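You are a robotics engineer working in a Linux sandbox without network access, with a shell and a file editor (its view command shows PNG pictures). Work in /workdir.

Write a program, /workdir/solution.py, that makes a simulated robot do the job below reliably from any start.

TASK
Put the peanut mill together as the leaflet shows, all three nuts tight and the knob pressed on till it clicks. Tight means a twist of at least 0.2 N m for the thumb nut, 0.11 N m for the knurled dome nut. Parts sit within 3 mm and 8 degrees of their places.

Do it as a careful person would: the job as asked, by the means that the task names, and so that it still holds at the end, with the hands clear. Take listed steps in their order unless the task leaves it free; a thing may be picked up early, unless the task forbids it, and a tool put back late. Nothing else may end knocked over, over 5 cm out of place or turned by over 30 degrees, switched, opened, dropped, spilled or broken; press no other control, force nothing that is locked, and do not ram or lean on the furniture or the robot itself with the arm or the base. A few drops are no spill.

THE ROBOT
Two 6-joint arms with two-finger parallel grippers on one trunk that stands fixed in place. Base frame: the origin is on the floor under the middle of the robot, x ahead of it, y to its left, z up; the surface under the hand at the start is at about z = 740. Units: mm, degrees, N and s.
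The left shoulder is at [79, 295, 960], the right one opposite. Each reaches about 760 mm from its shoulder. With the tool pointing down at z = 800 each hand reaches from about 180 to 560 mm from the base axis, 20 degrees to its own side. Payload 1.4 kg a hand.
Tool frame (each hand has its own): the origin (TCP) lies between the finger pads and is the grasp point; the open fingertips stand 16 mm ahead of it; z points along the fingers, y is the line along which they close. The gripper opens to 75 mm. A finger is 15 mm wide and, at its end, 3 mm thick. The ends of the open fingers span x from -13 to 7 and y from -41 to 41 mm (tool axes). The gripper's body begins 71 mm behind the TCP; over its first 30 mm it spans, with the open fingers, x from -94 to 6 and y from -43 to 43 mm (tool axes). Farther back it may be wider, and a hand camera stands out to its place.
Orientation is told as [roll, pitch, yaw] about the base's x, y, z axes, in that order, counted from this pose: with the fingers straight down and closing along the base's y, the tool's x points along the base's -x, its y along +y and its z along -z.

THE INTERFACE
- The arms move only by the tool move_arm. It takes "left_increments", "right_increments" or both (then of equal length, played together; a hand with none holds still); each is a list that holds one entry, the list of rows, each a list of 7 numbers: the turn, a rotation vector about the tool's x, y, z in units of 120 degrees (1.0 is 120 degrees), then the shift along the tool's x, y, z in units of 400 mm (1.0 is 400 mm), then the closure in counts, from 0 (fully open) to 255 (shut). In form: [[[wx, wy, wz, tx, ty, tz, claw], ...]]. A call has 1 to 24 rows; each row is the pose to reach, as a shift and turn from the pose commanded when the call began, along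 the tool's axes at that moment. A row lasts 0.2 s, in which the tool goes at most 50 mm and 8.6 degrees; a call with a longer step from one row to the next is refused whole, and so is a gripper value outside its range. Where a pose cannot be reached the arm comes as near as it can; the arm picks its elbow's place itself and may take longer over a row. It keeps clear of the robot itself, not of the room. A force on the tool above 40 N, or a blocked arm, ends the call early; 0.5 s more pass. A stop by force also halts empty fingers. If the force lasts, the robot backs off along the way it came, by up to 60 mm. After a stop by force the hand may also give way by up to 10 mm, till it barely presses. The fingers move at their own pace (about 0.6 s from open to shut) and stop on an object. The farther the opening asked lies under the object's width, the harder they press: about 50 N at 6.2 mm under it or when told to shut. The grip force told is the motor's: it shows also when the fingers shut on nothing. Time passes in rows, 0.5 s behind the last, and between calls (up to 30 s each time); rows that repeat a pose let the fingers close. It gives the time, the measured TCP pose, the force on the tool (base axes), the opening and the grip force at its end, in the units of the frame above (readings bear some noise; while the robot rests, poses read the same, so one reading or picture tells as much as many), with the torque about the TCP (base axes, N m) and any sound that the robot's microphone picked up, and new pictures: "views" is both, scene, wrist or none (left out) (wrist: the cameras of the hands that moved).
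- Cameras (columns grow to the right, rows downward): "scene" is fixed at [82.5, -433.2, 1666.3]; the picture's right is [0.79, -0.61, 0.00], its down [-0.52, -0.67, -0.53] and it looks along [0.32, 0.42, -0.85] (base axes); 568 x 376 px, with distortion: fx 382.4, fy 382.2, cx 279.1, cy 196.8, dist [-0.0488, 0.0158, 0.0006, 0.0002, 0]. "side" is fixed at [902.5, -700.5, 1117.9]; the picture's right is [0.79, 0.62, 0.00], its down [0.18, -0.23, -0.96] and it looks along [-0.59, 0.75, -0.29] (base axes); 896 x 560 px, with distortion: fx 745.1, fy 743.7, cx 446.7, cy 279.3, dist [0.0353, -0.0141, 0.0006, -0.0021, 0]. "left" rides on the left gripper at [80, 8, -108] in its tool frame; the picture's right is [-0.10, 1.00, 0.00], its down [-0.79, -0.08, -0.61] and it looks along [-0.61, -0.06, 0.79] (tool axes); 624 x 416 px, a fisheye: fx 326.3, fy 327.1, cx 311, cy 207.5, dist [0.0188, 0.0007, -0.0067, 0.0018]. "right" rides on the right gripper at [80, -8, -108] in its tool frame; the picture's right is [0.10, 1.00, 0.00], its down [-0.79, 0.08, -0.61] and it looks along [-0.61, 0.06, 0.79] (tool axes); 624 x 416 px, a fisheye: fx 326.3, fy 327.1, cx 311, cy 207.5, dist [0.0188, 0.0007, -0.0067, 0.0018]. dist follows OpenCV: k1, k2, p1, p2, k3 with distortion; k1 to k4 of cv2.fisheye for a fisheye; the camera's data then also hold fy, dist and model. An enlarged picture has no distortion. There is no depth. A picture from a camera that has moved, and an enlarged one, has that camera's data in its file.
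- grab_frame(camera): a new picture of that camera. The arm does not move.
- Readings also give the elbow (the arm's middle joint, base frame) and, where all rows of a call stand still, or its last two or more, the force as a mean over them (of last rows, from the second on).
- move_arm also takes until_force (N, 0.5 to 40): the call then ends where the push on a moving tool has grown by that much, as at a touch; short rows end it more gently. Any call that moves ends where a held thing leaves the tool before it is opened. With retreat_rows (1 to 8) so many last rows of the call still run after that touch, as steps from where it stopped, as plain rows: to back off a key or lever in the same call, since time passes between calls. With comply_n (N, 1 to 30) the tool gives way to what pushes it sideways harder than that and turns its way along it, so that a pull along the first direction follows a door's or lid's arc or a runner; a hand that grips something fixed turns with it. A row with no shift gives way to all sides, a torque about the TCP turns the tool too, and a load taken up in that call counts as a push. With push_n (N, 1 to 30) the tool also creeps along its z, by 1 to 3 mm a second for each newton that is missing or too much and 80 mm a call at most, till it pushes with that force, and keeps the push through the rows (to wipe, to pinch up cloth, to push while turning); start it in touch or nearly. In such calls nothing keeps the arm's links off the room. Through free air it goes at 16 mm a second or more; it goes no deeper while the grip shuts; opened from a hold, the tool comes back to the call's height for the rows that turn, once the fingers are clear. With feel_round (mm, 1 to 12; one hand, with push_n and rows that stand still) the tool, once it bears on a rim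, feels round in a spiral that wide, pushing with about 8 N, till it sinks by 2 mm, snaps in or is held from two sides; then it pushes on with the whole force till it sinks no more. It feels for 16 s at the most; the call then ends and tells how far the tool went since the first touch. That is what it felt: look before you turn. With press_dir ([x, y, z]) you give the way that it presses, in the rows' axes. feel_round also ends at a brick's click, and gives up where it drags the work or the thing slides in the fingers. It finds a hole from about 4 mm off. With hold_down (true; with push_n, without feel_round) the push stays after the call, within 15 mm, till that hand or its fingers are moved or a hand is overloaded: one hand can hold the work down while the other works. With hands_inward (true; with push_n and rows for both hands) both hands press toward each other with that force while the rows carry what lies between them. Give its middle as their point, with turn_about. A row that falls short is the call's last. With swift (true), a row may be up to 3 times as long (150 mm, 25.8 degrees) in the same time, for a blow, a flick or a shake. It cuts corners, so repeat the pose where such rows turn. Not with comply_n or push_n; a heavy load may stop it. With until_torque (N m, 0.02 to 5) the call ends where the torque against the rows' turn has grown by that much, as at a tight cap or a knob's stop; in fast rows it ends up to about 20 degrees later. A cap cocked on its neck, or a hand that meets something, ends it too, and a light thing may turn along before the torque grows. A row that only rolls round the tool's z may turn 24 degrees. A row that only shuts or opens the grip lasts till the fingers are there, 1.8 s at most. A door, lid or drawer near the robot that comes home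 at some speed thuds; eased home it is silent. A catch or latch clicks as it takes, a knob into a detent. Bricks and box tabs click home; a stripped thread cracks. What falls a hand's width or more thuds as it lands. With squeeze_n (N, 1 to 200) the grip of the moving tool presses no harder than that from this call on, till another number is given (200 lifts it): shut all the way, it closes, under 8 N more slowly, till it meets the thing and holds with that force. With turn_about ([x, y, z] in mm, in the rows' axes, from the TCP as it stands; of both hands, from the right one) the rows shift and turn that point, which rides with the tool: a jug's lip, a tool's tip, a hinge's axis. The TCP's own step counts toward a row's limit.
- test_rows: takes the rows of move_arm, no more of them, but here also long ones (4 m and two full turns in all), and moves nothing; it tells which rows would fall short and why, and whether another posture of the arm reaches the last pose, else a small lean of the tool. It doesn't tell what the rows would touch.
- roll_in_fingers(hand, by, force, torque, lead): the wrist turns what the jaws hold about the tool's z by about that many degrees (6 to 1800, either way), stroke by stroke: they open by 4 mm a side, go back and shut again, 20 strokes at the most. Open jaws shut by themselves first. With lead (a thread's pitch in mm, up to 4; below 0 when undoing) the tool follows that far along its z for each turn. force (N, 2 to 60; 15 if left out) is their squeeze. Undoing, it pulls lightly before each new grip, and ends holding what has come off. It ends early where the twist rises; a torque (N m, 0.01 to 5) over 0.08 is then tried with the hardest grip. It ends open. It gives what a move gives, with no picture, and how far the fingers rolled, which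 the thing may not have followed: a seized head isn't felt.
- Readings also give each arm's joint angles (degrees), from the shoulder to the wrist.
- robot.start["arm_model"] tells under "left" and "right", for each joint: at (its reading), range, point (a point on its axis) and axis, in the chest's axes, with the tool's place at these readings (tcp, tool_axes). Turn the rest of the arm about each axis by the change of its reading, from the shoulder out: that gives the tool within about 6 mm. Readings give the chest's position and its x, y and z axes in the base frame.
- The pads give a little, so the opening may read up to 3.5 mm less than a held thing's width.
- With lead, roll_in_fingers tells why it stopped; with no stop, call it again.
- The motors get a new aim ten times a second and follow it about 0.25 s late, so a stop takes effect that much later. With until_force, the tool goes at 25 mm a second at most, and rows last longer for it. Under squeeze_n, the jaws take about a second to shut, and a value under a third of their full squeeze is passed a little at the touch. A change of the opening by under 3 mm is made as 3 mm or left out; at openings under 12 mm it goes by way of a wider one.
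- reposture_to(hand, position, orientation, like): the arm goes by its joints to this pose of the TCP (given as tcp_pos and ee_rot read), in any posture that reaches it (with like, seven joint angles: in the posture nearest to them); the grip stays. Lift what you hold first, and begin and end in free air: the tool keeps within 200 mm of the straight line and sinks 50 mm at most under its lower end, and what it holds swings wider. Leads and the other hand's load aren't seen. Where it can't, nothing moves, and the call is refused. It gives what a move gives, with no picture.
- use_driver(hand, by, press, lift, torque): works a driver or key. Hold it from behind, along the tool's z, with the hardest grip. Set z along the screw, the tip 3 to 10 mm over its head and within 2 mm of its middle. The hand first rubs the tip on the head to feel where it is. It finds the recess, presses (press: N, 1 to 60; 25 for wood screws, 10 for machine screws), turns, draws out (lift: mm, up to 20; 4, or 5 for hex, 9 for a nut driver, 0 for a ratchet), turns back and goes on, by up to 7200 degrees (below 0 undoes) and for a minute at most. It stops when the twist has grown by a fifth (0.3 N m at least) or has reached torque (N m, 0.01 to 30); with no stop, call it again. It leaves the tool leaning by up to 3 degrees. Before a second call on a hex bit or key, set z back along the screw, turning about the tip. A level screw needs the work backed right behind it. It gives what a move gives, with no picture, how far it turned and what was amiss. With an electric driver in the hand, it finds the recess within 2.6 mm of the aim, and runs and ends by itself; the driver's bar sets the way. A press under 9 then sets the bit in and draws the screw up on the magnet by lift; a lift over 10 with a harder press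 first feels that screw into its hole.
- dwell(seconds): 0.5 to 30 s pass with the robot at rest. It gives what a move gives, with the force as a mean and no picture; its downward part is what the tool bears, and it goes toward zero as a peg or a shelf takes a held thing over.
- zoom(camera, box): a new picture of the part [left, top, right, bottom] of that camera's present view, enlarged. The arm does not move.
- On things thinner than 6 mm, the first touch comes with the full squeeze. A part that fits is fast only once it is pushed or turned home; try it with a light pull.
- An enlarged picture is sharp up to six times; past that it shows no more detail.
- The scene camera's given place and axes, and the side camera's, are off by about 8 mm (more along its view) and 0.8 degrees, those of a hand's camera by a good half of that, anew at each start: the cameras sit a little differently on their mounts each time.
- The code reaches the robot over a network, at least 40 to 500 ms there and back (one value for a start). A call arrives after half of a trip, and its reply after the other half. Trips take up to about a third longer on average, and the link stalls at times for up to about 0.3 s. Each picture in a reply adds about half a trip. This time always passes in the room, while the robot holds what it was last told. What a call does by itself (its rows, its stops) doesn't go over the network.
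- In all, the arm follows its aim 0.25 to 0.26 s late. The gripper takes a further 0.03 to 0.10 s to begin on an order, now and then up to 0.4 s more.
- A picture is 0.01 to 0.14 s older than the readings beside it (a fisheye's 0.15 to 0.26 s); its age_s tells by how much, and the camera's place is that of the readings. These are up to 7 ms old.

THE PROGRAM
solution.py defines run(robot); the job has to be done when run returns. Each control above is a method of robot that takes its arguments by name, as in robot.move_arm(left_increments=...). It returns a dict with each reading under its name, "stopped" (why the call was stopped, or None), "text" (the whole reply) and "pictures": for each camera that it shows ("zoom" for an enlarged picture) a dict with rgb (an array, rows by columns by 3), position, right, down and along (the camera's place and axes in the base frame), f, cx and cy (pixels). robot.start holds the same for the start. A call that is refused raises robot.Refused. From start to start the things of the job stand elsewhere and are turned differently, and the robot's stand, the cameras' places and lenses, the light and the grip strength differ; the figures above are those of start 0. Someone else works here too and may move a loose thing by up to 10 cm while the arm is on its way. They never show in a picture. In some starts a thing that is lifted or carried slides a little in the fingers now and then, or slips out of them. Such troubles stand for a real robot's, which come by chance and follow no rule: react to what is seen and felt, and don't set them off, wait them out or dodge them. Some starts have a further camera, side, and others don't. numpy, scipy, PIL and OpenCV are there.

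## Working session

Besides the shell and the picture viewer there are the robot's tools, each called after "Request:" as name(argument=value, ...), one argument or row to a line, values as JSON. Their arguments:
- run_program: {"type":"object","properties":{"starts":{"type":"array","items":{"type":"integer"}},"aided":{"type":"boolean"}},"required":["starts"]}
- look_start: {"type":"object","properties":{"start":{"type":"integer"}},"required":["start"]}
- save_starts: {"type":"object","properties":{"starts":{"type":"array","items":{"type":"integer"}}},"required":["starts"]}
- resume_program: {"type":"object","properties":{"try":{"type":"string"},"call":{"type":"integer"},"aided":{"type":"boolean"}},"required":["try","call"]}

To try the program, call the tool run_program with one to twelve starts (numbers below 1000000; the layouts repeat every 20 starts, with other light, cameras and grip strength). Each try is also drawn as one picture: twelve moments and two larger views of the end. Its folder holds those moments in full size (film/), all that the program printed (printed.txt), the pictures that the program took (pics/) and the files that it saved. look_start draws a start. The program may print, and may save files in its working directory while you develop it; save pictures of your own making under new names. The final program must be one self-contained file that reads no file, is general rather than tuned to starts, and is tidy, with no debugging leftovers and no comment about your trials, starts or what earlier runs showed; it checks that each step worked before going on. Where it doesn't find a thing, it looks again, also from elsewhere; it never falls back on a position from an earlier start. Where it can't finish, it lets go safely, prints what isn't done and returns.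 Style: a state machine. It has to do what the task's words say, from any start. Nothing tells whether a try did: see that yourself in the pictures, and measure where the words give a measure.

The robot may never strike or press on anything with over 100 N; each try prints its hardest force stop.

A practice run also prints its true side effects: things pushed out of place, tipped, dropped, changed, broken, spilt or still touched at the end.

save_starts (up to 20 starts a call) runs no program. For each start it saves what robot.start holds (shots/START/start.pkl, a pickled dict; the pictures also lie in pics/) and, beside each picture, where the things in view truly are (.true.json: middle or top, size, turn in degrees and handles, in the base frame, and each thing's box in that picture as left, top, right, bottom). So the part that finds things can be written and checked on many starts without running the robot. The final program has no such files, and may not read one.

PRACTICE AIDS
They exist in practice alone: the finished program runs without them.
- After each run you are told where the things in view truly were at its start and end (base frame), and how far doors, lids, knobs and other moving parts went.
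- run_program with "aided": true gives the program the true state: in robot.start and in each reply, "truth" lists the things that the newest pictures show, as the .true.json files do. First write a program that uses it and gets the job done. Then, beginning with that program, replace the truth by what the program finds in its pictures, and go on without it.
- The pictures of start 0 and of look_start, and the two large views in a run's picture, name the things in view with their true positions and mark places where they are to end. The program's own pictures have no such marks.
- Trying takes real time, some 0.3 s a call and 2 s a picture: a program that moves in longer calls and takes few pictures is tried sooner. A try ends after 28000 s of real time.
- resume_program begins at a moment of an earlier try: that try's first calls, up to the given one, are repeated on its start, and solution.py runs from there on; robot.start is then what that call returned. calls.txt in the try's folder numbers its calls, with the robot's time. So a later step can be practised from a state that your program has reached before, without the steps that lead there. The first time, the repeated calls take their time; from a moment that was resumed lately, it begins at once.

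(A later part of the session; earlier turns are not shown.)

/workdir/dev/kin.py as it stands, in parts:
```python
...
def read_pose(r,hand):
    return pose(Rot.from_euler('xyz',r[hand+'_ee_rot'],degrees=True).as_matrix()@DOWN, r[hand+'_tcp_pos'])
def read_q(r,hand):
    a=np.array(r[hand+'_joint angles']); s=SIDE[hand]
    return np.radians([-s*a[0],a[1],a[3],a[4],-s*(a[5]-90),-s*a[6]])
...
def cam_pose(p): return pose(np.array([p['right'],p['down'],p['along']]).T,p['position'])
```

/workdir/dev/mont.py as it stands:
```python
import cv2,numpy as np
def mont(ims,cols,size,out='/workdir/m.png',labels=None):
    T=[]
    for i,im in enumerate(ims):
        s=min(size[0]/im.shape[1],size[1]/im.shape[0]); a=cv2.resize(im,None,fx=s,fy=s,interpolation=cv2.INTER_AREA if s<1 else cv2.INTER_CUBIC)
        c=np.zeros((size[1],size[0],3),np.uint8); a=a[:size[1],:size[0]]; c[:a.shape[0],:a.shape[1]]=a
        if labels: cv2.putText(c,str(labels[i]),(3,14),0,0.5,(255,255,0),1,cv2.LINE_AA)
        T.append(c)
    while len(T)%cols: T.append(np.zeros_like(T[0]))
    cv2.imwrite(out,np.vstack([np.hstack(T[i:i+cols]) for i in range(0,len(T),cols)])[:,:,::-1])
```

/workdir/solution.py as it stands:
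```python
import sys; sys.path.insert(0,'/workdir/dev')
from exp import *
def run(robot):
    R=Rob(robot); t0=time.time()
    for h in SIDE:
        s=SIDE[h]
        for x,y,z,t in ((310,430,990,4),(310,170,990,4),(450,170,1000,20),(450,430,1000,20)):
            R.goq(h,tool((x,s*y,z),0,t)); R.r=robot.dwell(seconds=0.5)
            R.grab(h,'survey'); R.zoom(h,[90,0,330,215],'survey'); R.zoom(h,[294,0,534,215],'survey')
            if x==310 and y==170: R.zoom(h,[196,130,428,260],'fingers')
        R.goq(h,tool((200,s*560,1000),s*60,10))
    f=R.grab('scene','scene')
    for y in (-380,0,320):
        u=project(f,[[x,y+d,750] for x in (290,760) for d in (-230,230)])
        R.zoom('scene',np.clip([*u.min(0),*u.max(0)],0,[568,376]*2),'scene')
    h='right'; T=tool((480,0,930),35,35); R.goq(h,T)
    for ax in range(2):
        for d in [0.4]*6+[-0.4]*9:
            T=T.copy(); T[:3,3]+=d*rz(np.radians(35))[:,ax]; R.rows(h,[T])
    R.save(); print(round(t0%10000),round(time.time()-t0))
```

View /workdir/m.png

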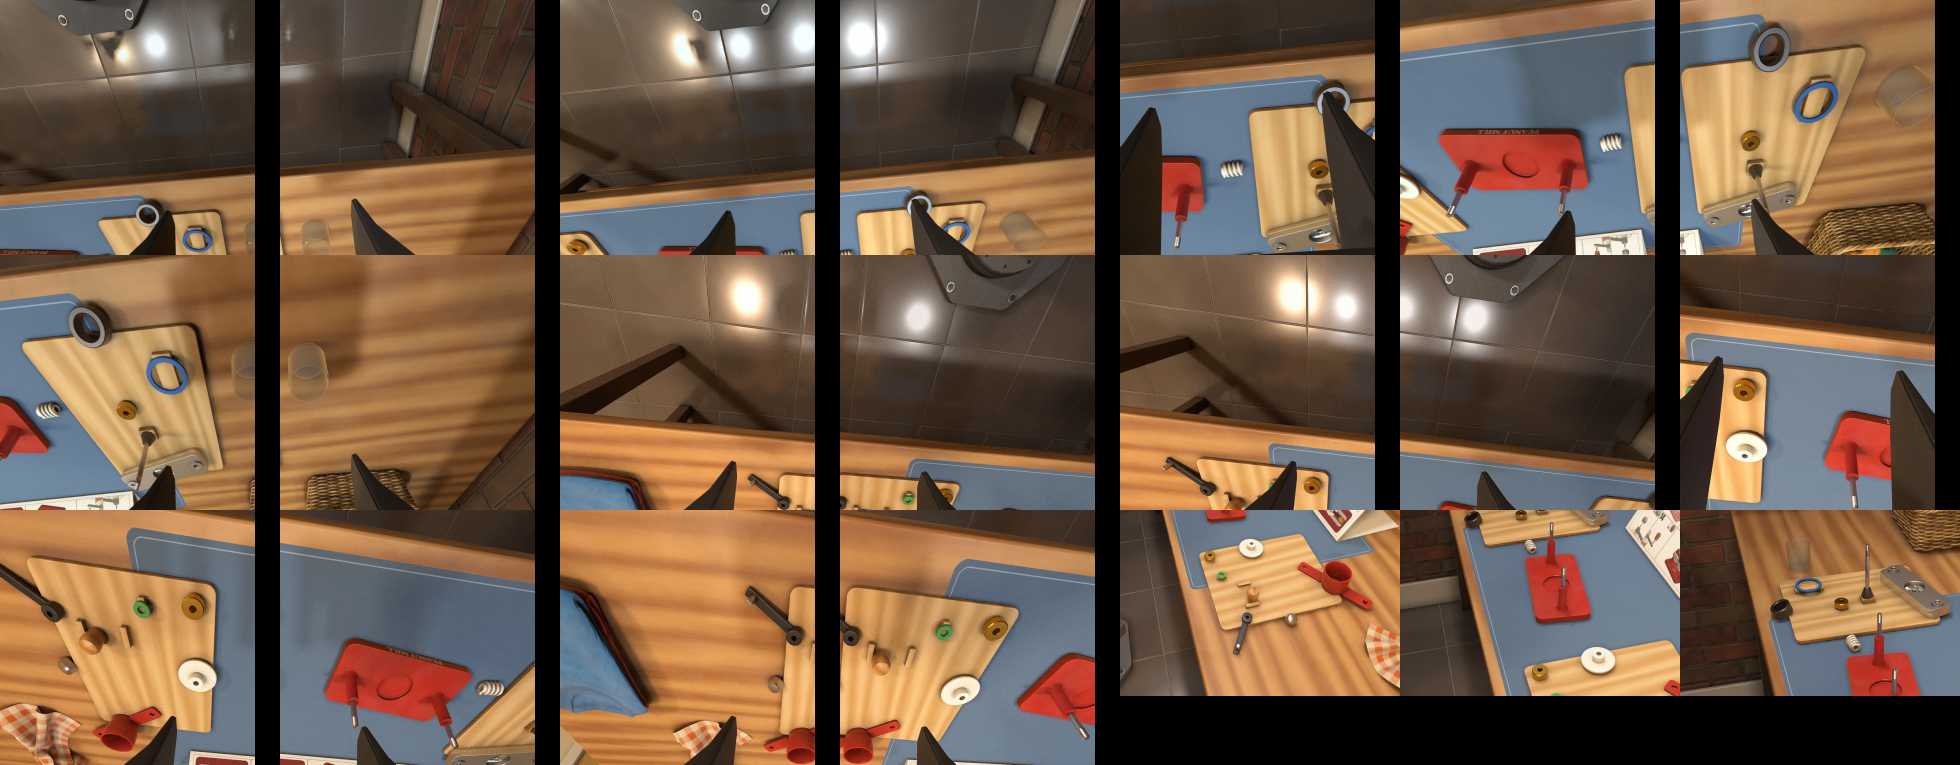

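View /workdir/m2.png

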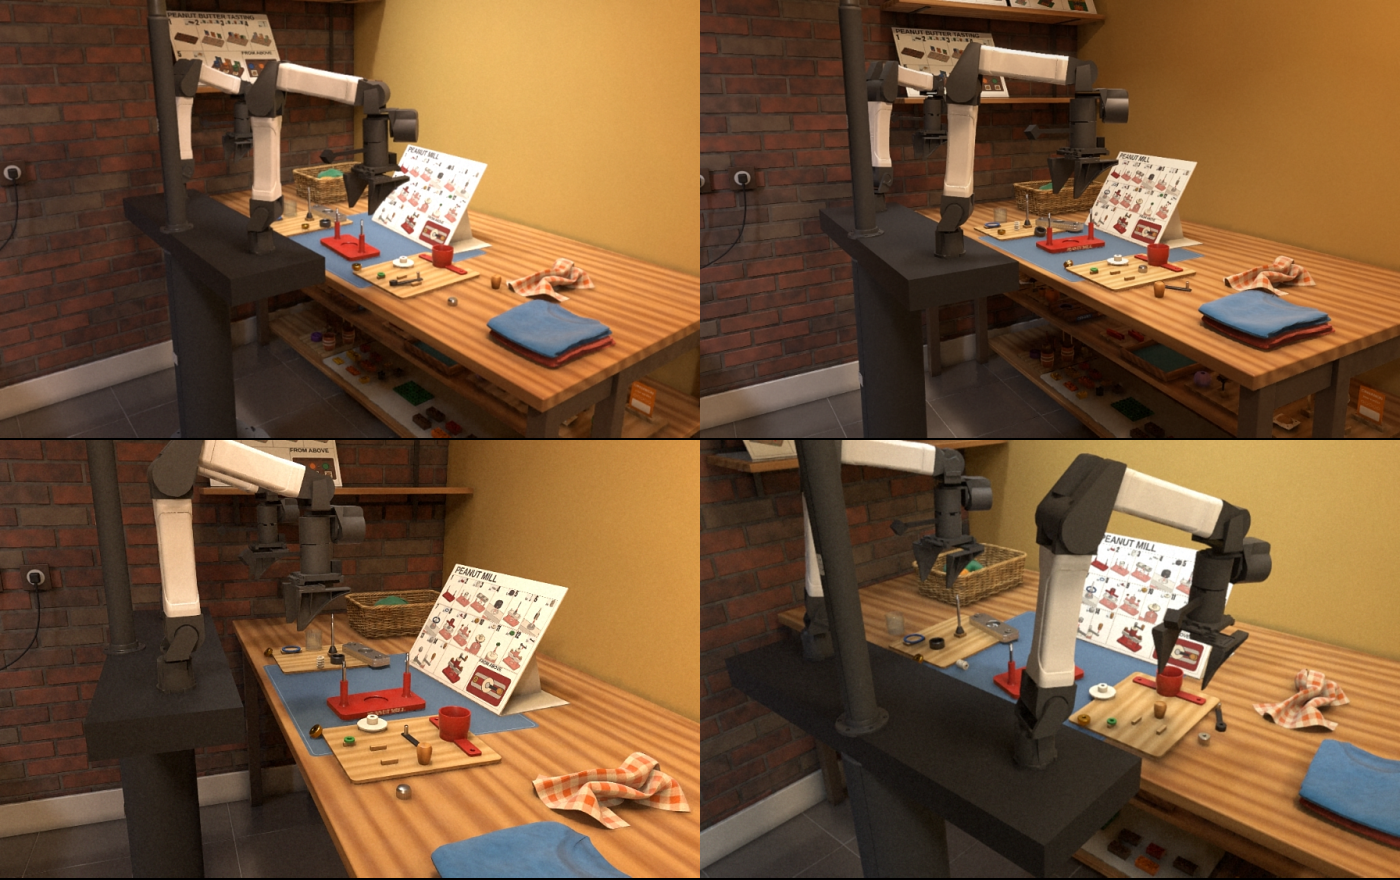

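```bash
cd /workdir
mkdir -p dev/src; cat > dev/src/a_geom.py <<'E'
from itertools import product

import cv2
import numpy as np
from scipy import ndimage
from scipy.spatial.transform import Rotation

# ----------------------------------------------------------------------------
# Geometry. Poses are 4 x 4 matrices in mm; angles are in radians.
# ----------------------------------------------------------------------------

DEG = np.pi / 180
UP = np.array([0.0, 0.0, 1.0])
norm = np.linalg.norm


def unit(v):
    v = np.asarray(v, float)
    return v / (norm(v, axis=-1, keepdims=True) + 1e-12)


def rot(vector):
    return cv2.Rodrigues(np.asarray(vector, float))[0]


def rotvec(R):
    return Rotation.from_matrix(R).as_rotvec()


def rx(a):
    c, s = np.cos(a), np.sin(a)
    return np.array([[1, 0, 0], [0, c, -s], [0, s, c]])


def ry(a):
    c, s = np.cos(a), np.sin(a)
    return np.array([[c, 0, s], [0, 1, 0], [-s, 0, c]])


def rz(a):
    c, s = np.cos(a), np.sin(a)
    return np.array([[c, -s, 0], [s, c, 0], [0, 0, 1]])


def pose(R=np.eye(3), p=(0, 0, 0)):
    T = np.eye(4)
    T[:3, :3], T[:3, 3] = R, p
    return T


def inv(T):
    return pose(T[:3, :3].T, -T[:3, :3].T @ T[:3, 3])


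def apply(T, points):
    return np.asarray(points, float) @ T[:3, :3].T + T[:3, 3]


def shifted(T, shift):
    return pose(T[:3, :3], T[:3, 3] + shift)


def about(point, R):
    """The motion that turns by R about a point."""
    return pose(R, point - R @ point)


def angle_between(a, b):
    return float(np.arccos(np.clip(unit(a) @ unit(b), -1, 1)))


def turn_onto(a, b):
    """The smallest turn that takes direction a to direction b."""
    axis = np.cross(a, b)
    if norm(axis) < 1e-9:
        axis = np.cross(a, [0.6, 0.8, 0.0])
    return rot(unit(axis) * angle_between(a, b))


def wrap(angle, period=2 * np.pi):
    return (angle + period / 2) % period - period / 2


def heading(v):
    return float(np.arctan2(v[1], v[0]))


def gap(A, B):
    """Distance and angle between two poses."""
    cos = (np.trace(A[:3, :3].T @ B[:3, :3]) - 1) / 2
    return norm(A[:3, 3] - B[:3, 3]), float(np.arccos(np.clip(cos, -1, 1)))


def blend(A, B, t):
    turn = rotvec(A[:3, :3].T @ B[:3, :3])
    return pose(A[:3, :3] @ rot(turn * t), A[:3, 3] + (B[:3, 3] - A[:3, 3]) * t)
E
cat > dev/src/b_shapes.py <<'E'
# ----------------------------------------------------------------------------
# Shapes: signed distances for clearance checks, outlines for the cameras.
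# ----------------------------------------------------------------------------


def circle_edge(centre, radius, pitch):
    a = np.linspace(0, 2 * np.pi, max(12, int(2 * np.pi * radius / pitch)), endpoint=False)
    return centre + radius * np.c_[np.cos(a), np.sin(a), 0 * a], np.c_[-np.sin(a), np.cos(a), 0 * a]


def line_edge(a, b, pitch):
    a, b = np.asarray(a, float), np.asarray(b, float)
    n = max(1, int(norm(b - a) / pitch))
    return a + np.outer((np.arange(n) + 0.5) / n, b - a), np.tile(unit(b - a), (n, 1))


def join_edges(edges):
    return np.vstack([e[0] for e in edges]), np.vstack([e[1] for e in edges])


def extruded(flat, z, z0, z1):
    tall = np.abs(z - (z0 + z1) / 2) - (z1 - z0) / 2
    return np.minimum(np.maximum(flat, tall), 0) + np.hypot(np.maximum(flat, 0), np.maximum(tall, 0))


class Lathe:
    """A turned body. Profile points are (radius, z); a third entry marks one that shows no edge."""

    CELL, PAD = 0.125, 6.0

    def __init__(self, profile, x=0.0):
        self.x = x
        self.rz = np.array([p[:2] for p in profile], float)
        self.sharp = [p for p in profile if len(p) == 2 and p[0] > 0]
        self.low = np.array([-self.PAD, self.rz[:, 1].min() - self.PAD])
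        self.high = self.rz.max(0) + self.PAD
        mask = np.zeros(((self.high - self.low) / self.CELL + 2).astype(int)[::-1], np.uint8)
        through = np.where(self.rz[:, :1] == 0, self.rz - [self.PAD, 0], self.rz)
        cv2.fillPoly(mask, [np.round((through - self.low) / self.CELL).astype(np.int32)], 1)
        outside, inside = ndimage.distance_transform_edt(1 - mask), ndimage.distance_transform_edt(mask)
        self.table = (outside - np.maximum(inside - 1, 0)) * self.CELL

    def distance(self, P):
        r, z = np.hypot(P[..., 0] - self.x, P[..., 1]), P[..., 2]
        rc, zc = np.minimum(r, self.high[0]), np.clip(z, self.low[1], self.high[1])
        near = self.table[((zc - self.low[1]) / self.CELL + 0.5).astype(int),
                          ((rc - self.low[0]) / self.CELL + 0.5).astype(int)]
        return near + np.hypot(r - rc, z - zc)

    def creases(self, pitch):
        return [circle_edge([self.x, 0, z], r, pitch) for r, z in self.sharp]

    def silhouettes(self, eye, pitch):
        away, bearing = np.hypot(eye[0] - self.x, eye[1]), np.arctan2(eye[1], eye[0] - self.x)
        edges = []
        for (r0, z0), (r1, z1) in zip(self.rz, self.rz[1:]):
            if z1 - z0 < 0.6 * pitch:
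                continue
            cos = (r0 + (r1 - r0) * (eye[2] - z0) / (z1 - z0)) / (away + 1e-9)
            for side in (-1, 1) if abs(cos) < 0.95 else ():
                c, s = rz(bearing + side * np.arccos(cos))[:2, 0]
                edges.append(line_edge([self.x + r0 * c, r0 * s, z0], [self.x + r1 * c, r1 * s, z1], pitch))
        return edges


class Slab:
    """A plate from x0 to x1 with rounded corners."""

    def __init__(self, x0, x1, width, corner, z0, z1, y=0.0):
        self.centre, self.corner, self.z = np.array([(x0 + x1) / 2, y]), corner, (z0, z1)
        self.half = np.array([(x1 - x0) / 2, width / 2]) - corner

    def flat_distance(self, P):
        a = np.abs(P[..., 0] - self.centre[0]) - self.half[0]
        b = np.abs(P[..., 1] - self.centre[1]) - self.half[1]
        return np.minimum(np.maximum(a, b), 0) + np.hypot(np.maximum(a, 0), np.maximum(b, 0)) - self.corner

    def distance(self, P):
        return extruded(self.flat_distance(P), P[..., 2], *self.z)

    def creases(self, pitch):
        signs = np.array([[1, 1], [-1, 1], [-1, -1], [1, -1], [1, 1]])
        edges = []
        for z, k in product(self.z, range(4)):
            here, there = (np.append(self.centre + s * self.half, z) for s in signs[k:k + 2])
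            out = rz((k + 1) * np.pi / 2)[:, 0] * self.corner
            if norm(there - here) > pitch:
                edges.append(line_edge(here + out, there + out, 1.5 * pitch))
            if self.corner > pitch:
                points, tangents = circle_edge(here, self.corner, pitch)
                keep = np.all((points - here)[:, :2] * signs[k] > 0, axis=1)
                edges.append((points[keep], tangents[keep]))
        return edges

    def silhouettes(self, eye, pitch):
        return []


class Bore:
    """An upright hole, round or with six flats, that is cut out of a shape."""

    def __init__(self, x, radius, z0, z1, hexagon=False):
        self.x, self.radius, self.z, self.hexagon = x, radius, (z0, z1), hexagon

    def distance(self, P):
        return extruded(np.hypot(P[..., 0] - self.x, P[..., 1]) - self.radius, P[..., 2], self.z[0], self.z[1] + 9)

    def creases(self, pitch):
        if not self.hexagon:
            return [circle_edge([self.x, 0, z], self.radius, pitch) for z in self.z]
        corners = [rz(k * np.pi / 3)[:, 0] * self.radius + [self.x, 0, self.z[1]] for k in range(7)]
        return [line_edge(a, b, pitch) for a, b in zip(corners, corners[1:])]


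class Shape:
    """Several bodies less some bores. The origin lies under the middle; z is up as assembled."""

    def __init__(self, bodies, bores=(), pitch=1.2, clear=False):
        self.bodies, self.bores, self.pitch, self.clear = bodies, bores, pitch, clear
        points, tangents = join_edges([e for b in [*bodies, *bores] for e in b.creases(pitch)])
        exposed = np.abs(self.distance(points)) < 0.3
        self.creases = points[exposed], tangents[exposed]
        self.low, self.high = points.min(0), points.max(0)
        self.middle = (self.low + self.high) / 2
        self.radius = norm(points - self.middle, axis=1).max()

    def distance(self, P):
        d = np.minimum.reduce([b.distance(P) for b in self.bodies])
        for bore in self.bores:
            d = np.maximum(d, -bore.distance(P))
        return d

    def hides(self, points, eye, margin=-0.15):
        """Which of the points this shape hides from the eye (all in its own frame)."""
        hidden = np.zeros(len(points), bool)
        if self.clear:
            return hidden
        rays = unit(eye - points) + 1e-9
        ends = np.stack([(self.low - 2 - points) / rays, (self.high + 2 - points) / rays])
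        t, leave = np.maximum(ends.min(0).max(1), 0.4), ends.max(0).min(1)
        live = np.flatnonzero(t < leave)
        stride = 0.4
        while len(live):
            d = self.distance(points[live] + rays[live] * t[live, None])
            hidden[live] = d < margin
            t[live] += np.maximum(d, stride)
            stride = min(stride * 1.35, 3.0)
            live = live[~hidden[live] & (t[live] < leave[live])]
        return hidden

    def outline(self, eye):
        """Points and tangents of the edges that an eye sees."""
        points, tangents = join_edges([self.creases] + [e for b in self.bodies for e in b.silhouettes(eye, self.pitch)])
        seen = ~self.hides(points, eye)
        return points[seen], tangents[seen]
E
cat > dev/src/d_vision.py <<'E'
# ----------------------------------------------------------------------------
# Pictures, and fitting outlines to them.
# ----------------------------------------------------------------------------


class Frame:
    """A pose that a fit may change, by about `turn` and `shift` (base axes) against its parent."""

    def __init__(self, T, turn=0.0, shift=0.0, parent=None, pivot=None):
        self.T, self.parent = T.copy(), parent
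        self.pivot = T[:3, 3].copy() if pivot is None else np.array(pivot, float)
        self.sigma = np.maximum(np.r_[np.broadcast_to(turn, 3), np.broadcast_to(shift, 3)], 1e-6)
        self.moved = np.zeros(6)

    def chain(self):
        return [self] + (self.parent.chain() if self.parent else [])


class View:
    """A picture whose camera sits at `mount` on a frame."""

    def __init__(self, picture, frame, mount=np.eye(4)):
        self.picture, self.frame, self.mount = picture, frame, mount
        self.f, self.rgb = picture["f"], picture["rgb"]
        self.size = np.array(self.rgb.shape[1::-1])
        self.image = cv2.GaussianBlur(np.log(self.rgb.astype(np.float32) + 24), (0, 0), 0.8)
        self.blind = np.zeros(self.rgb.shape[:2], np.uint8)

    @property
    def T(self):
        return self.frame.T @ self.mount

    def pixels(self, rays):
        """Pixels of rays that are given in the camera's axes."""
        p = self.picture
        x, y, z = rays[..., 0], rays[..., 1], rays[..., 2]
        if p.get("model") == "fisheye":
            r = np.hypot(x, y) + 1e-9
            t = np.arctan2(r, z)
            gain = t * np.polyval([*p["dist"][::-1], 1], t * t) / r
            x, y = x * gain, y * gain
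        else:
            z = np.maximum(z, 1e-3)
            x, y = x / z, y / z
            if "dist" in p:
                k1, k2, p1, p2, k3 = p["dist"]
                r2 = np.minimum(x * x + y * y, 2.0)
                gain = np.polyval([k3, k2, k1, 1], r2)
                x, y = (x * gain + 2 * p1 * x * y + p2 * (r2 + 2 * x * x),
                        y * gain + 2 * p2 * x * y + p1 * (r2 + 2 * y * y))
        return np.stack([self.f * x + p["cx"], p.get("fy", self.f) * y + p["cy"]], -1)

    def project(self, points):
        return self.pixels(apply(inv(self.T), points))

    def shows(self, pixels):
        inside = np.all((pixels > 2) & (pixels < self.size - 3), axis=-1)
        at = np.clip(pixels, 0, self.size - 1).astype(int)
        return inside & (self.blind[at[..., 1], at[..., 0]] == 0)

    def sample(self, pixels, image=None):
        pixels = np.clip(pixels, -9, 9999).astype(np.float32)
        return cv2.remap(self.image if image is None else image, pixels, None, cv2.INTER_LINEAR,
                         borderMode=cv2.BORDER_REPLICATE)

    def outline(self, shape, T, others=()):
        """The edges of a shape that this picture shows, past other (shape, pose) pairs."""
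        eye = self.T[:3, 3]
        points, tangents = shape.outline(apply(inv(T), eye))
        world = apply(T, points)
        seen = self.shows(self.project(world))
        for other, place in others:
            if other is not shape or place is not T:
                back = inv(place)
                seen[seen] = ~other.hides(apply(back, world[seen]), apply(back, eye))
        return points[seen], tangents[seen]


def edge_field(image, floor):
    """Per pixel, the doubled angle of the colour gradient as a vector that saturates at length 1."""
    gx = cv2.Sobel(image, cv2.CV_32F, 1, 0, scale=1 / 8)
    gy = cv2.Sobel(image, cv2.CV_32F, 0, 1, scale=1 / 8)
    ones = np.ones((1, 3), np.float32)
    xx, yy, xy = (cv2.transform(a, ones) for a in (gx * gx, gy * gy, gx * gy))
    power = xx + yy
    scale = 1 / (power + 0.5 * cv2.blur(power, (5, 5)) + floor ** 2)
    return cv2.merge([(xx - yy) * scale, 2 * xy * scale]) * 1.25


def doubled_normals(along):
    along = unit(along)
    return np.stack([along[..., 1] ** 2 - along[..., 0] ** 2, -2 * along[..., 0] * along[..., 1]], -1)


def slide(view, points, tangents, reach, grain):
    """Scores edges (base frame) at all shifts across the line of sight, up to `reach` mm in steps of `grain`.

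    Returns the scores and the two steps in the base frame that their columns and rows stand for.
    """
    C = view.T
    middle = points.mean(0)
    depth = norm(middle - C[:3, 3])
    axes = turn_onto(C[:3, 2], middle - C[:3, 3]) @ C[:3, :3]

    def flat(P):
        P = (P - C[:3, 3]) @ axes
        return P[:, :2] / P[:, 2:] * depth / grain

    at, n = flat(points), int(np.ceil(reach / grain))
    weights = doubled_normals(flat(points + 0.1 * tangents) - at)
    low, high = np.floor(at.min(0)).astype(int), np.ceil(at.max(0)).astype(int) + 1
    u, v = np.meshgrid(np.arange(low[0] - n, high[0] + n), np.arange(low[1] - n, high[1] + n))
    pixels = view.pixels(np.stack([u, v, 0 * u + depth / grain], -1) @ (axes.T @ C[:3, :3]))
    coarse = grain * view.f / depth
    image = cv2.GaussianBlur(view.image, (0, 0), 0.45 * coarse) if coarse > 1.5 else view.image
    field = edge_field(view.sample(pixels, image), 0.016) * view.shows(pixels)[..., None]
    template = np.zeros((*(high - low)[::-1], 2), np.float32)
    cell = np.round(at - low).astype(int)
    np.add.at(template, (cell[:, 1], cell[:, 0]), weights / len(at))
    return cv2.matchTemplate(field, template, cv2.TM_CCORR), axes[:, :2] * grain


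def best_shift(view, points, tangents, reach, grain):
    """The shift (base frame) at which the edges match the picture best, and its score."""
    scores, steps = slide(view, points, tangents, reach, grain)
    scores = cv2.GaussianBlur(scores, (0, 0), 0.6)
    _, score, _, at = cv2.minMaxLoc(scores)
    return steps @ (np.array(at) - len(scores) // 2), score


class Match:
    """The colour steps that one picture shows across the edges of one shape, within `reach` mm."""

    def __init__(self, view, frame, points, tangents, reach, offset=np.zeros(3), weight=1.0):
        self.view, self.frame, self.points, self.weight = view, frame, points, weight
        M = inv(view.T) @ shifted(frame.T, offset)
        X = apply(M, points)
        self.depth = float(norm(X, axis=1).mean())
        rays = unit(X)
        self.normals = unit(np.cross(rays, tangents @ M[:3, :3].T))
        along = np.cross(self.normals, rays)
        self.pixel = self.depth / view.f
        step = max(0.7 * self.pixel, reach / 20)
        n = max(int(reach / step), 5) + 2
        lines = rays[:, None] + self.normals[:, None] * (np.arange(-n, n + 1) * step / self.depth)[:, None]
        spread = max(self.pixel, 0.3) / self.depth
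        pixels = [view.pixels(lines + k * spread * along[:, None]) for k in (-1, 0, 1)]
        profile = sum(view.sample(p) for p in pixels) / 3
        slope = norm(profile[:, 2:] - profile[:, :-2], axis=2) * view.shows(pixels[1][:, 1:-1])
        left, mid, right = slope[:, :-2], slope[:, 1:-1], slope[:, 2:]
        peaks = np.where((mid > left) & (mid >= right) & (left > 0) & (right > 0), mid, 0)
        fine = 0.5 * (right - left) / np.maximum(2 * mid - left - right, 1e-6)
        order = np.argsort(-peaks, axis=1)[:, :5]
        peaks = np.take_along_axis(peaks, order, 1)
        self.found = (order - (n - 2) + np.clip(np.take_along_axis(fine, order, 1), -1, 1)) * step
        self.strength = peaks ** 3 / (peaks ** 3 + 0.035 ** 3 + (0.25 * peaks[:, :1]) ** 3)

    def residuals(self, sigma):
        """Per edge point: place, direction of the miss, miss in mm, and the trust in it."""
        C = self.view.T
        world = apply(self.frame.T, self.points)
        normals = self.normals @ C[:3, :3].T
        reach = norm(world - C[:3, 3], axis=1)
        miss = self.found - (np.sum((world - C[:3, 3]) * normals, 1) * self.depth / reach)[:, None]
        like = self.strength * np.exp(-0.5 * (miss / max(sigma, 0.7 * self.pixel)) ** 2)
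        total = like.sum(1)
        mean = (like ** 2 * miss).sum(1) / ((like ** 2).sum(1) + 1e-12)
        return world, normals * (self.depth / reach)[:, None], mean, total / (total + 0.15)

    def score(self, sigma=0.3):
        return float(self.residuals(sigma)[3].mean())


def adjust(matches, sigmas):
    """Moves all frames that the matches hang on till the edges agree, ever more strictly."""
    frames = list({id(f): f for m in matches for f in m.frame.chain() + m.view.frame.chain()}.values())
    column = {id(f): slice(6 * i, 6 * i + 6) for i, f in enumerate(frames)}
    scale = np.concatenate([f.sigma for f in frames])
    for sigma in sigmas:
        H, g = np.eye(len(scale)), -np.concatenate([f.moved for f in frames]) / scale
        for m in matches:
            world, normals, miss, trust = m.residuals(sigma)
            J = np.zeros((len(world), len(scale)))
            for sign, chain in ((1, m.frame.chain()), (-1, m.view.frame.chain())):
                for f in chain:
                    J[:, column[id(f)]] += sign * np.c_[np.cross(world - f.pivot, normals), normals]
            J *= scale
            w = m.weight * trust / (0.5 ** 2 + m.pixel ** 2 + sigma ** 2)
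            H += J.T @ (J * w[:, None])
            g += J.T @ (w * miss)
        step = np.linalg.solve(H, g) * scale
        motion = {id(f): shifted(about(f.pivot, rot(step[column[id(f)]][:3])), step[column[id(f)]][3:]) for f in frames}
        for f in frames:
            f.moved += step[column[id(f)]]
            for link in f.chain():
                f.T, f.pivot = motion[id(link)] @ f.T, apply(motion[id(link)], f.pivot)
E
cat > dev/src/c_parts.py <<'E'
SOFT = None
POST_X = 75.0
POST = [(0, 14), (11, 14, SOFT), (8, 19, SOFT), (8, 68), (4, 68, SOFT), (4, 116), (0, 116)]
SHAPES = {
    "stand": Shape([Slab(-100, 100, 110, 16, 0, 14), Lathe(POST, -POST_X), Lathe(POST, POST_X)], [Bore(0, 27, 10, 14)], 2.0),
    "cup": Shape([Lathe([(0, 0), (26, 0), (26, 54), (24, 54), (24, 2, SOFT), (0, 2)])], pitch=2.0, clear=True),
    "deck": Shape([Slab(-90, 90, 56, 16, 0, 20)] + [Lathe([(0, 20), (11, 20, SOFT), (11, 24), (0, 24)], x) for x in (-POST_X, POST_X)],
                  [Bore(0, 21, 10, 20), Bore(-POST_X, 5, 0, 24), Bore(POST_X, 5, 0, 24)], 2.0),
    "ring": Shape([Lathe([(14, 0), (20, 0), (20, 19), (19, 20), (15, 20), (14, 19, SOFT)])]),
    "shaft": Shape([Lathe([(0, 10), (12, 10), (12, 14, SOFT), (5, 30, SOFT), (4, 30, SOFT), (4, 109), (3, 109, SOFT), (3, 121), (0, 121)])]),
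    "seal": Shape([Lathe([(21, 0), (27, 0), (27, 4), (21, 4)])], pitch=1.6),
    "hopper": Shape([Lathe([(21, 0), (26, 0), (30.5, 20, SOFT), (30.5, 51), (28, 51), (28, 20, SOFT)]), Slab(25, 89, 24, 6, 0, 6), Slab(-89, -25, 24, 6, 0, 6)],
                    [Bore(-POST_X, 5, 0, 6), Bore(POST_X, 5, 0, 6)], 2.0),
    "lid": Shape([Lathe([(4.5, 0), (27, 0), (27, 5, SOFT), (30, 5), (30, 9), (10, 9), (10, 24), (4.5, 24)])], pitch=1.6),
    "spacer": Shape([Lathe([(4.5, 0), (10, 0), (10, 5), (4.5, 5)])], pitch=0.8),
    "nut": Shape([Lathe([(4, 0), (8, 0), (8, 4, SOFT), (13.5, 4), (13.5, 15), (4.5, 15)])], pitch=1.0),
    "board": Shape([Slab(-110, 110, 280, 12, 0, 9)], pitch=4.0),
}
E
cat > dev/lib.py <<'E'
import glob,sys,pickle,time,os
sys.path.insert(0,'/workdir/dev')
for _f in sorted(glob.glob('/workdir/dev/src/*.py')): exec(compile(open(_f).read(),_f,'exec'))
from mont import mont
import kin
np.set_printoptions(precision=2,suppress=True,linewidth=190)
NAMES={'mill stand':'stand','catch cup':'cup','mill deck':'deck','burr ring':'ring','burr shaft':'shaft','feed auger':'auger','seal ring':'seal','mill hopper':'hopper','hopper lid':'lid','crank spacer':'spacer','mill crank':'crank','thumb nut':'nut','knurled dome nut':'dome','crank knob':'knob','burr board':'board','crank board':'board'}
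def true_things(truth):
    out=[]
    for t in truth:
        n=NAMES.get(t['name'])
        if n in SHAPES and t['tilt']==0:
            R=rz(t['yaw']*DEG); c=np.array(t['centre'])-R@SHAPES[n].middle; c[2]=t['foot_top_z'][0]
            out.append((n,pose(R,c)))
    return out
def draw(view,items,scale=1,others=()):
    im=cv2.resize(view.rgb,None,fx=scale,fy=scale,interpolation=cv2.INTER_CUBIC) if scale!=1 else view.rgb.copy()
    for shape,T in items:
        P,_=view.outline(shape,T,others)
        for u in (view.project(apply(T,P))+0.5)*scale-0.5: cv2.circle(im,(int(u[0]*16),int(u[1]*16)),14,(0,255,255),-1,cv2.LINE_AA,4)
    return im
E
cat > dev/t1.py <<'E'
from lib import *
def solve_run(run):
    L=pickle.load(open(f'/workdir/runs/{run}/log.pkl','rb'))
    seen={}
    for p in L:
        for t in p.get('truth') or []: seen[(t['name'],tuple(t['centre']))]=t
    things=[(n,Frame(T,[0,0,0.3*DEG],[0.3,0.3,0.05])) for n,T in true_things(seen.values())]
    stations=[]
    for p in L:
        if p['kind']!='pic' or p['cam']=='scene': continue
        h=p['cam']
        if 'dist' in p:
            C=kin.cam_pose(p); T=kin.read_pose(p['r'],h)
            stations.append(dict(h=h,C=C,T=T,q=kin.read_q(p['r'],h),frame=Frame(C,5*DEG,8,pivot=T[:3,3]),views=[]))
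        stations[-1]['views'].append(View(p,stations[-1]['frame']))
    for s in stations:
        v=s['views'][0]; v.blind[260:]=1; F=s['frame']; best=(-1,None)
        E=[(apply(f.T,P),t@f.T[:3,:3].T) for n,f in things for P,t in [v.outline(SHAPES[n],f.T)]]
        P,t=join_edges(E); P,t=P[::3],t[::3]
        fld=edge_field(v.image,0.03)
        rng=np.random.default_rng(0); x=np.zeros(6); sg=np.r_[[3*DEG]*3,[3]*3]
        for bl,n in ((5,3000),(4,800),(3,500),(2,500),(1.2,300)):
            fb=cv2.GaussianBlur(fld,(0,0),bl); X=x+rng.normal(size=(n,6))*sg; X[0]=x; sc=[]
            for y in X:
                B=inv(shifted(about(F.pivot,rot(y[:3])),y[3:])@s['C']); u=v.pixels(apply(B,P))
                if not sc: w=doubled_normals(v.pixels(apply(B,P+0.1*t))-u)
                sc.append((v.sample(u[None],fb)[0]*w*v.shows(u)[:,None]).sum())
            x=X[np.argmax(sc)]; sg=sg*np.r_[[0.45]*3,[0.7]*3]
        F.T=shifted(about(F.pivot,rot(x[:3])),x[3:])@s['C']
    others=[(SHAPES[n],f.T) for n,f in things if n!='board']
    for reach,sig in ((6,[3,2,1.5,1]),(3,[1,0.7,0.5,0.5])):
        M=[]
        for s in stations:
            s['M']=[Match(v,f,P,t,reach) for v in s['views'] for n,f in things for P,t in [v.outline(SHAPES[n],f.T)] if len(P)>10]
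            adjust(s['M'],sig)
    return things,stations
if __name__=='__main__':
    things,stations=solve_run(sys.argv[1])
    for s in stations:
        E=s['frame'].T@inv(s['C']); Tt=E@s['T']
        print(s['h'][0],np.degrees(s['q']).round().astype(int),'world',rotvec(E[:3,:3])/DEG,'tool',rotvec(s['T'][:3,:3].T@Tt[:3,:3])/DEG,(Tt[:3,3]-s['T'][:3,3]).round(1),round(np.mean([m.score(0.5) for m in s['M']]),2))
    pickle.dump(([(n,f.T) for n,f in things],[dict(h=s['h'],C=s['C'],T=s['T'],q=s['q'],Ct=s['frame'].T,pics=[v.picture for v in s['views']],score=np.mean([m.score(0.5) for m in s['M']])) for s in stations]),open(f'/workdir/runs/{sys.argv[1]}/cams.pkl','wb'))
E
cd dev; time python3 t1.py 005_start13
```

```text
l [-34  35  74  64   9  54] world [1.51 3.57 2.6 ] tool [ 2.94  1.59 -3.26] [  1.1   1.1 -12.7] 0.62
l [-46  39  68  66 -10 -55] world [3.36 2.27 2.81] tool [-4.23  1.61 -1.98] [12.8 11.1 -7.1] 0.53
l [-41   0 123  34  -1  -2] world [1.51 3.38 2.11] tool [ 0.05  3.59 -2.3 ] [  9.8   1.8 -11.8] 0.67
l [ 40  13 105  55  10  59] world [-3.3   1.79  2.77] tool [ 3.05  0.61 -3.48] [ 12.  -14.4  -6.9] 0.69
l [ 19  16 101  56 -10 -61] world [-2.43  2.6   2.87] tool [-2.71  2.81 -2.38] [ 4.9  6.4 -7.7] 0.7
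l [ 26 -28 140  46  -3 -11] world [-2.99  1.78  2.47] tool [ 0.29  3.15 -2.86] [11.8 -3.  -9.1] 0.71
l [11 48 50 76 12 56] world [-1.72  3.51  2.85] tool [ 2.95  1.12 -3.67] [ 4.7 -9.9 -9.1] 0.66
l [ -5  56  34  81  -7 -59] world [-1.06  2.7   2.7 ] tool [-2.08  2.23 -2.53] [  5.9  11.  -10.5] 0.69
l [  0  -1 120  38   1  -4] world [-1.48  3.1   2.13] tool [ 0.25  3.11 -2.57] [ 11.1  -1.9 -10. ] 0.7
l [ 7 40 65 84  3 -2] world [-0.39  2.58  2.83] tool [ 0.42  2.5  -2.9 ] [ 9.5 -2.8 -8.3] 0.71
l [ 19   7 111  58  12  59] world [-3.54  3.23  1.89] tool [ 4.24  0.07 -2.92] [ 7.6 -8.9 -6.9] 0.6
l [ -6  10 106  60  -8 -65] world [-0.09  2.77  3.15] tool [-2.8   1.46 -2.77] [ 6.5  8.3 -9. ] 0.68
l [ -2 -38 139  60  -3 -19] world [-0.97  2.64  2.57] tool [-0.78  2.64 -2.64] [ 8.7 -1.2 -9.3] 0.69
l [17 36 70 70 13 49] world [-1.97  3.27  2.64] tool [ 2.74  1.44 -3.46] [  8.3 -11.5  -6.8] 0.66
l [  8  42  60  76  -5 -60] world [-1.51  3.01  2.86] tool [-2.49  2.56 -2.59] [ 5.6  8.3 -8.8] 0.69
l [  9   3 115  43   1  -9] world [-1.75  2.99  2.41] tool [-0.17  3.2  -2.75] [11.4 -2.2 -9.6] 0.7
l [-7 42 58 85  6 -2] world [0.29 2.78 3.  ] tool [ 0.22  2.51 -3.23] [ 9.6 -0.1 -9.5] 0.72
l [  7   7 108  61  15  60] world [-1.11  3.65  2.7 ] tool [ 2.75  1.03 -3.65] [  4.8 -12.8  -6.3] 0.64
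l [-22  10 101  63  -6 -67] world [1.13 2.91 2.94] tool [-3.23  1.07 -2.61] [  8.7  10.2 -10.4] 0.64
l [-16 -41 139  60   0 -19] world [-0.3   3.1   2.35] tool [-0.76  2.81 -2.59] [  9.7   0.9 -10. ] 0.69
l [28 43 63 85  6 -9] world [-1.54  2.71  2.96] tool [ 0.2   2.87 -3.19] [12.2 -3.3 -6.7] 0.75
l [ 37   7 111  61  12  49] world [-2.94  2.02  2.79] tool [ 2.73  0.98 -3.48] [ 12.  -12.8  -4.8] 0.67
l [ 14  16  98  67  -5 -74] world [-1.66  2.83  3.19] tool [-3.01  1.91 -2.87] [ 4.   7.3 -7.2] 0.74
l [  3 -38 138  64  -7 -35] world [-1.18  2.18  2.84] tool [-1.29  2.26 -2.72] [  9.1   1.4 -11.2] 0.69
l [12 28 85 78  7 -8] world [-0.48  2.78  3.05] tool [ 0.18  2.49 -3.33] [10.3 -1.1 -7.4] 0.68
l [ 25  -7 123  63  14  53] world [-3.75  3.77  2.39] tool [ 4.44  1.13 -3.6 ] [11.  -9.  -1.8] 0.59
l [ -7   2 111  66  -4 -77] world [-0.19  3.34  3.21] tool [-3.31  1.31 -2.97] [ 6.5  9.7 -6.4] 0.65
r [46 39 69 66 10 55] world [-2.04  3.01  0.35] tool [ 2.41  2.6  -0.87] [  8.1 -11.7  -8.4] 0.65
r [ 34  36  74  64 -10 -55] world [-1.14  3.33  0.45] tool [-3.34  1.2   0.22] [-1.2 -4.7 -9. ] 0.62
r [ 41  -1 124  34   1   1] world [-1.84  2.73  0.61] tool [-0.53  3.28 -0.45] [  5.3  -6.7 -10.6] 0.61
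r [11 42 62 69 10 57] world [0.38 3.14 0.42] tool [ 1.89  2.43 -0.84] [ 1.7 -5.9 -6.6] 0.74
r [ -4  39  69  66  -9 -56] world [1.39 3.02 0.26] tool [-3.23  0.73  0.38] [-1.   6.1 -6.1] 0.64
r [  5  -5 127  35   1   2] world [0.74 3.12 0.46] tool [-1.02  3.07 -0.09] [ 3.7 -0.3 -9.1] 0.72
r [31 21 95 58 11 61] world [-1.07  3.42  0.23] tool [ 2.57  2.37 -0.81] [  5.4 -10.1  -6.7] 0.72
r [  8  18  99  57 -10 -60] world [0.4  3.16 0.43] tool [-3.12  0.76  0.18] [-2.3  3.8 -5.4] 0.71
r [ 21 -26 141  44   0  -3] world [1.61 5.61 0.51] tool [-3.65  4.52  0.78] [ 7.7 -5.8 -2.5] 0.51
r [12 31 84 75  2  0] world [0.5  3.07 0.1 ] tool [-1.14  2.87 -0.38] [ 3.8  0.1 -3.3] 0.71
r [ 26   2 118  58  12  63] world [-0.55  3.41  0.26] tool [ 2.35  2.38 -0.9 ] [ 3.6 -9.2 -5.9] 0.73
r [ -4  -1 119  58  -8 -66] world [0.76 3.3  0.66] tool [-3.34  0.84 -0.13] [ 0.1  7.9 -3.3] 0.74
r [  9 -42 141  65   0 -19] world [-0.39  3.62  1.43] tool [-1.74  3.26 -1.3 ] [ 0.4  0.2 -1.9] 0.62
r [12 60 31 80 17 56] world [0.46 2.8  0.55] tool [ 1.38  2.26 -1.16] [ 1.2 -7.  -7.9] 0.75
r [ -5  57  33  81  -2 -60] world [1.2  2.85 0.51] tool [-3.07  0.61 -0.26] [-0.2  7.1 -9.3] 0.74
r [  3   0 118  43   6  -5] world [0.93 3.2  0.43] tool [-1.43  3.01 -0.4 ] [ 3.1  0.6 -8.2] 0.75
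r [31 36 78 82  5 -6] world [-0.4   3.23 -0.04] tool [-1.59  2.78 -0.59] [ 3.3 -4.2 -1.8] 0.67
r [ 43   4 115  64  12  54] world [-1.55  3.09  0.15] tool [ 2.04  2.65 -0.89] [  6.7 -10.8  -5.1] 0.73
r [ 13   7 110  67  -5 -74] world [0.01 3.   0.3 ] tool [-3.01  0.14 -0.1 ] [-3.   3.3 -4.5] 0.72
r [ 12 -45 139  73  -3 -30] world [-0.01  3.24  0.66] tool [-2.29  2.36 -0.34] [ 1.5  3.7 -7. ] 0.69
r [13 34 76 70 19 58] world [0.45 3.07 0.32] tool [ 1.65  2.33 -1.26] [ 2.7 -6.3 -5.3] 0.74
r [ -8  31  75  72   1 -61] world [2.11 3.01 0.36] tool [-3.68  0.09 -0.34] [ 0.   6.4 -7.2] 0.62
r [  3 -20 131  50   9  -4] world [0.83 3.32 0.43] tool [-1.29  3.15 -0.6 ] [ 3.5  1.7 -8.1] 0.74
r [25 33 79 69 17 54] world [-0.3   3.25  0.22] tool [ 1.68  2.57 -1.12] [ 5.  -9.2 -5.2] 0.74
r [  7  33  76  72  -1 -63] world [0.61 3.13 0.15] tool [-3.15  0.51 -0.13] [-2.   4.1 -5.6] 0.66
r [ 14 -15 128  50   6  -9] world [0.07 3.31 0.53] tool [-1.42  2.98 -0.58] [ 2.4  1.3 -8.2] 0.7
real	0m39.520s
user	0m43.070s
sys	0m0.688s
```

```bash
cd /workdir/dev; cat > t2.py <<'E'
from lib import *
from scipy.optimize import least_squares
def torques(q):
    p=q[1]+q[2]+q[3]
    a=264*np.sin(q[1]); b=252*np.sin(q[1]+q[2]-0.24); c=(74*np.sin(p)+60*np.sin(p)*np.cos(q[4]))
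    t4=0.9*c; t3=t4+2.0*b; t2=t3+3.3*a; t5=0.7*70*np.sin(q[4])*np.cos(p)
    return np.array([0,t2,t3,t4,t5,0])*9.81e-3
for run in sys.argv[1:]:
  things,S=pickle.load(open(f'/workdir/runs/{run}/cams.pkl','rb'))
  for h in ('left','right'):
    D=[s for s in S if s['h']==h and s['score']>0.63]
    M0=np.mean([inv(s['T'])@s['C'] for s in D],0); M0[:3,:3]=Rotation.from_matrix(M0[:3,:3]).as_matrix()
    for s in D:
        T=pose(Rotation.from_matrix(s['C'][:3,:3]@M0[:3,:3].T).as_matrix(),s['T'][:3,3]); s['qq']=kin.ik(h,T)
    sig=np.r_[[3*DEG]*6,[0.5*DEG]*3,[5]*3,[0.3*DEG]*4]
    def res(x):
        out=[]
        for s in D:
            q=s['qq']+x[:6]+torques(s['qq'])*np.r_[0,x[12:16],0]
            C=kin.fk(h,q)@pose(rot(x[6:9])@M0[:3,:3],M0[:3,3]+x[9:12])
            A=rz(q[0]); far=[0,-50,200]
            out.append(np.r_[rotvec(s['Ct'][:3,:3]@C[:3,:3].T)@A/DEG/0.3,(apply(s['Ct'],far)-apply(C,far))@A])
        return np.array(out)
    r=least_squares(lambda x:np.r_[res(x).ravel(),x/sig],np.zeros(16),x_scale=sig,loss='soft_l1')
    x=r.x; print(h,'off',x[:6]/DEG,'cam',x[6:9]/DEG,x[9:12],'flex',x[12:]/DEG); E=res(x)*[.3,.3,.3,1,1,1]; print(' rms',np.sqrt((E**2).mean(0)))
    if len(sys.argv)==2:
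        for s,e in zip(D,E): print(np.degrees(s['q']).round().astype(int),e)
E
python3 t2.py 005_start13 | awk 'NR<14 || /rms|off/'
```

```text
left off [ 0.39  2.7  -6.5   1.92  0.96 -2.48] cam [-0.34 -0.01 -0.  ] [-13.48  -3.43   4.56] flex [-0.11  1.13 -0.97  0.03]
 rms [0.35 0.6  0.17 1.58 4.14 2.41]
[-41   0 123  34  -1  -2] [ 0.4   0.66 -0.37 -4.81 12.11 -3.81]
[ 40  13 105  55  10  59] [-0.35  0.56 -0.03 -0.52 -3.86  1.2 ]
[ 19  16 101  56 -10 -61] [-0.44  0.64  0.06 -0.13 -5.77  0.84]
[ 26 -28 140  46  -3 -11] [-0.47 -0.6  -0.03  1.23 -5.21 -2.74]
[11 48 50 76 12 56] [-0.09  1.07  0.03  1.85  3.01 -0.18]
[ -5  56  34  81  -7 -59] [-0.17  0.37 -0.05 -1.18  1.14 -1.03]
[  0  -1 120  38   1  -4] [ 0.05  0.04 -0.33  1.04  1.92 -1.71]
[ 7 40 65 84  3 -2] [ 0.1  -0.06 -0.11  0.48  0.33  1.1 ]
[ -6  10 106  60  -8 -65] [ 0.59 -0.09  0.29  0.07 -0.27 -0.19]
[ -2 -38 139  60  -3 -19] [ 0.33 -1.11 -0.01  0.56  0.62 -3.91]
[17 36 70 70 13 49] [-0.07  0.78 -0.2   1.81 -0.33  1.51]
right off [-0.62  2.57 -3.93  1.86 -0.79 -0.89] cam [-0.22  0.11 -0.02] [-8.95  0.16  1.28] flex [-0.1   0.65 -0.82  0.04]
 rms [0.2  0.38 0.12 1.53 2.98 2.2 ]
```

```bash
cd /workdir/dev; cat > t3.py <<'E'
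from lib import *
things,S=pickle.load(open(f'/workdir/runs/005_start13/cams.pkl','rb'))
ims=[]
for i in (2,29,8,35):
    s=S[i]; F=Frame(s['Ct'])
    ims.append(draw(View(s['pics'][0],F),[(SHAPES[n],T) for n,T in things],1.5)[:420])
mont(ims,2,(936,420))
for h in ('left','right'):
  out=[]
  for k in range(20):
    d=pickle.load(open(f'/workdir/shots/{k}/start.pkl','rb')); out.append(d['pictures'][h]['rgb'][140:220,180:440])
  if h=='right': mont(out,5,(390,120),'/workdir/m2.png')
E
python3 t3.py
```

```text
(no output)
```

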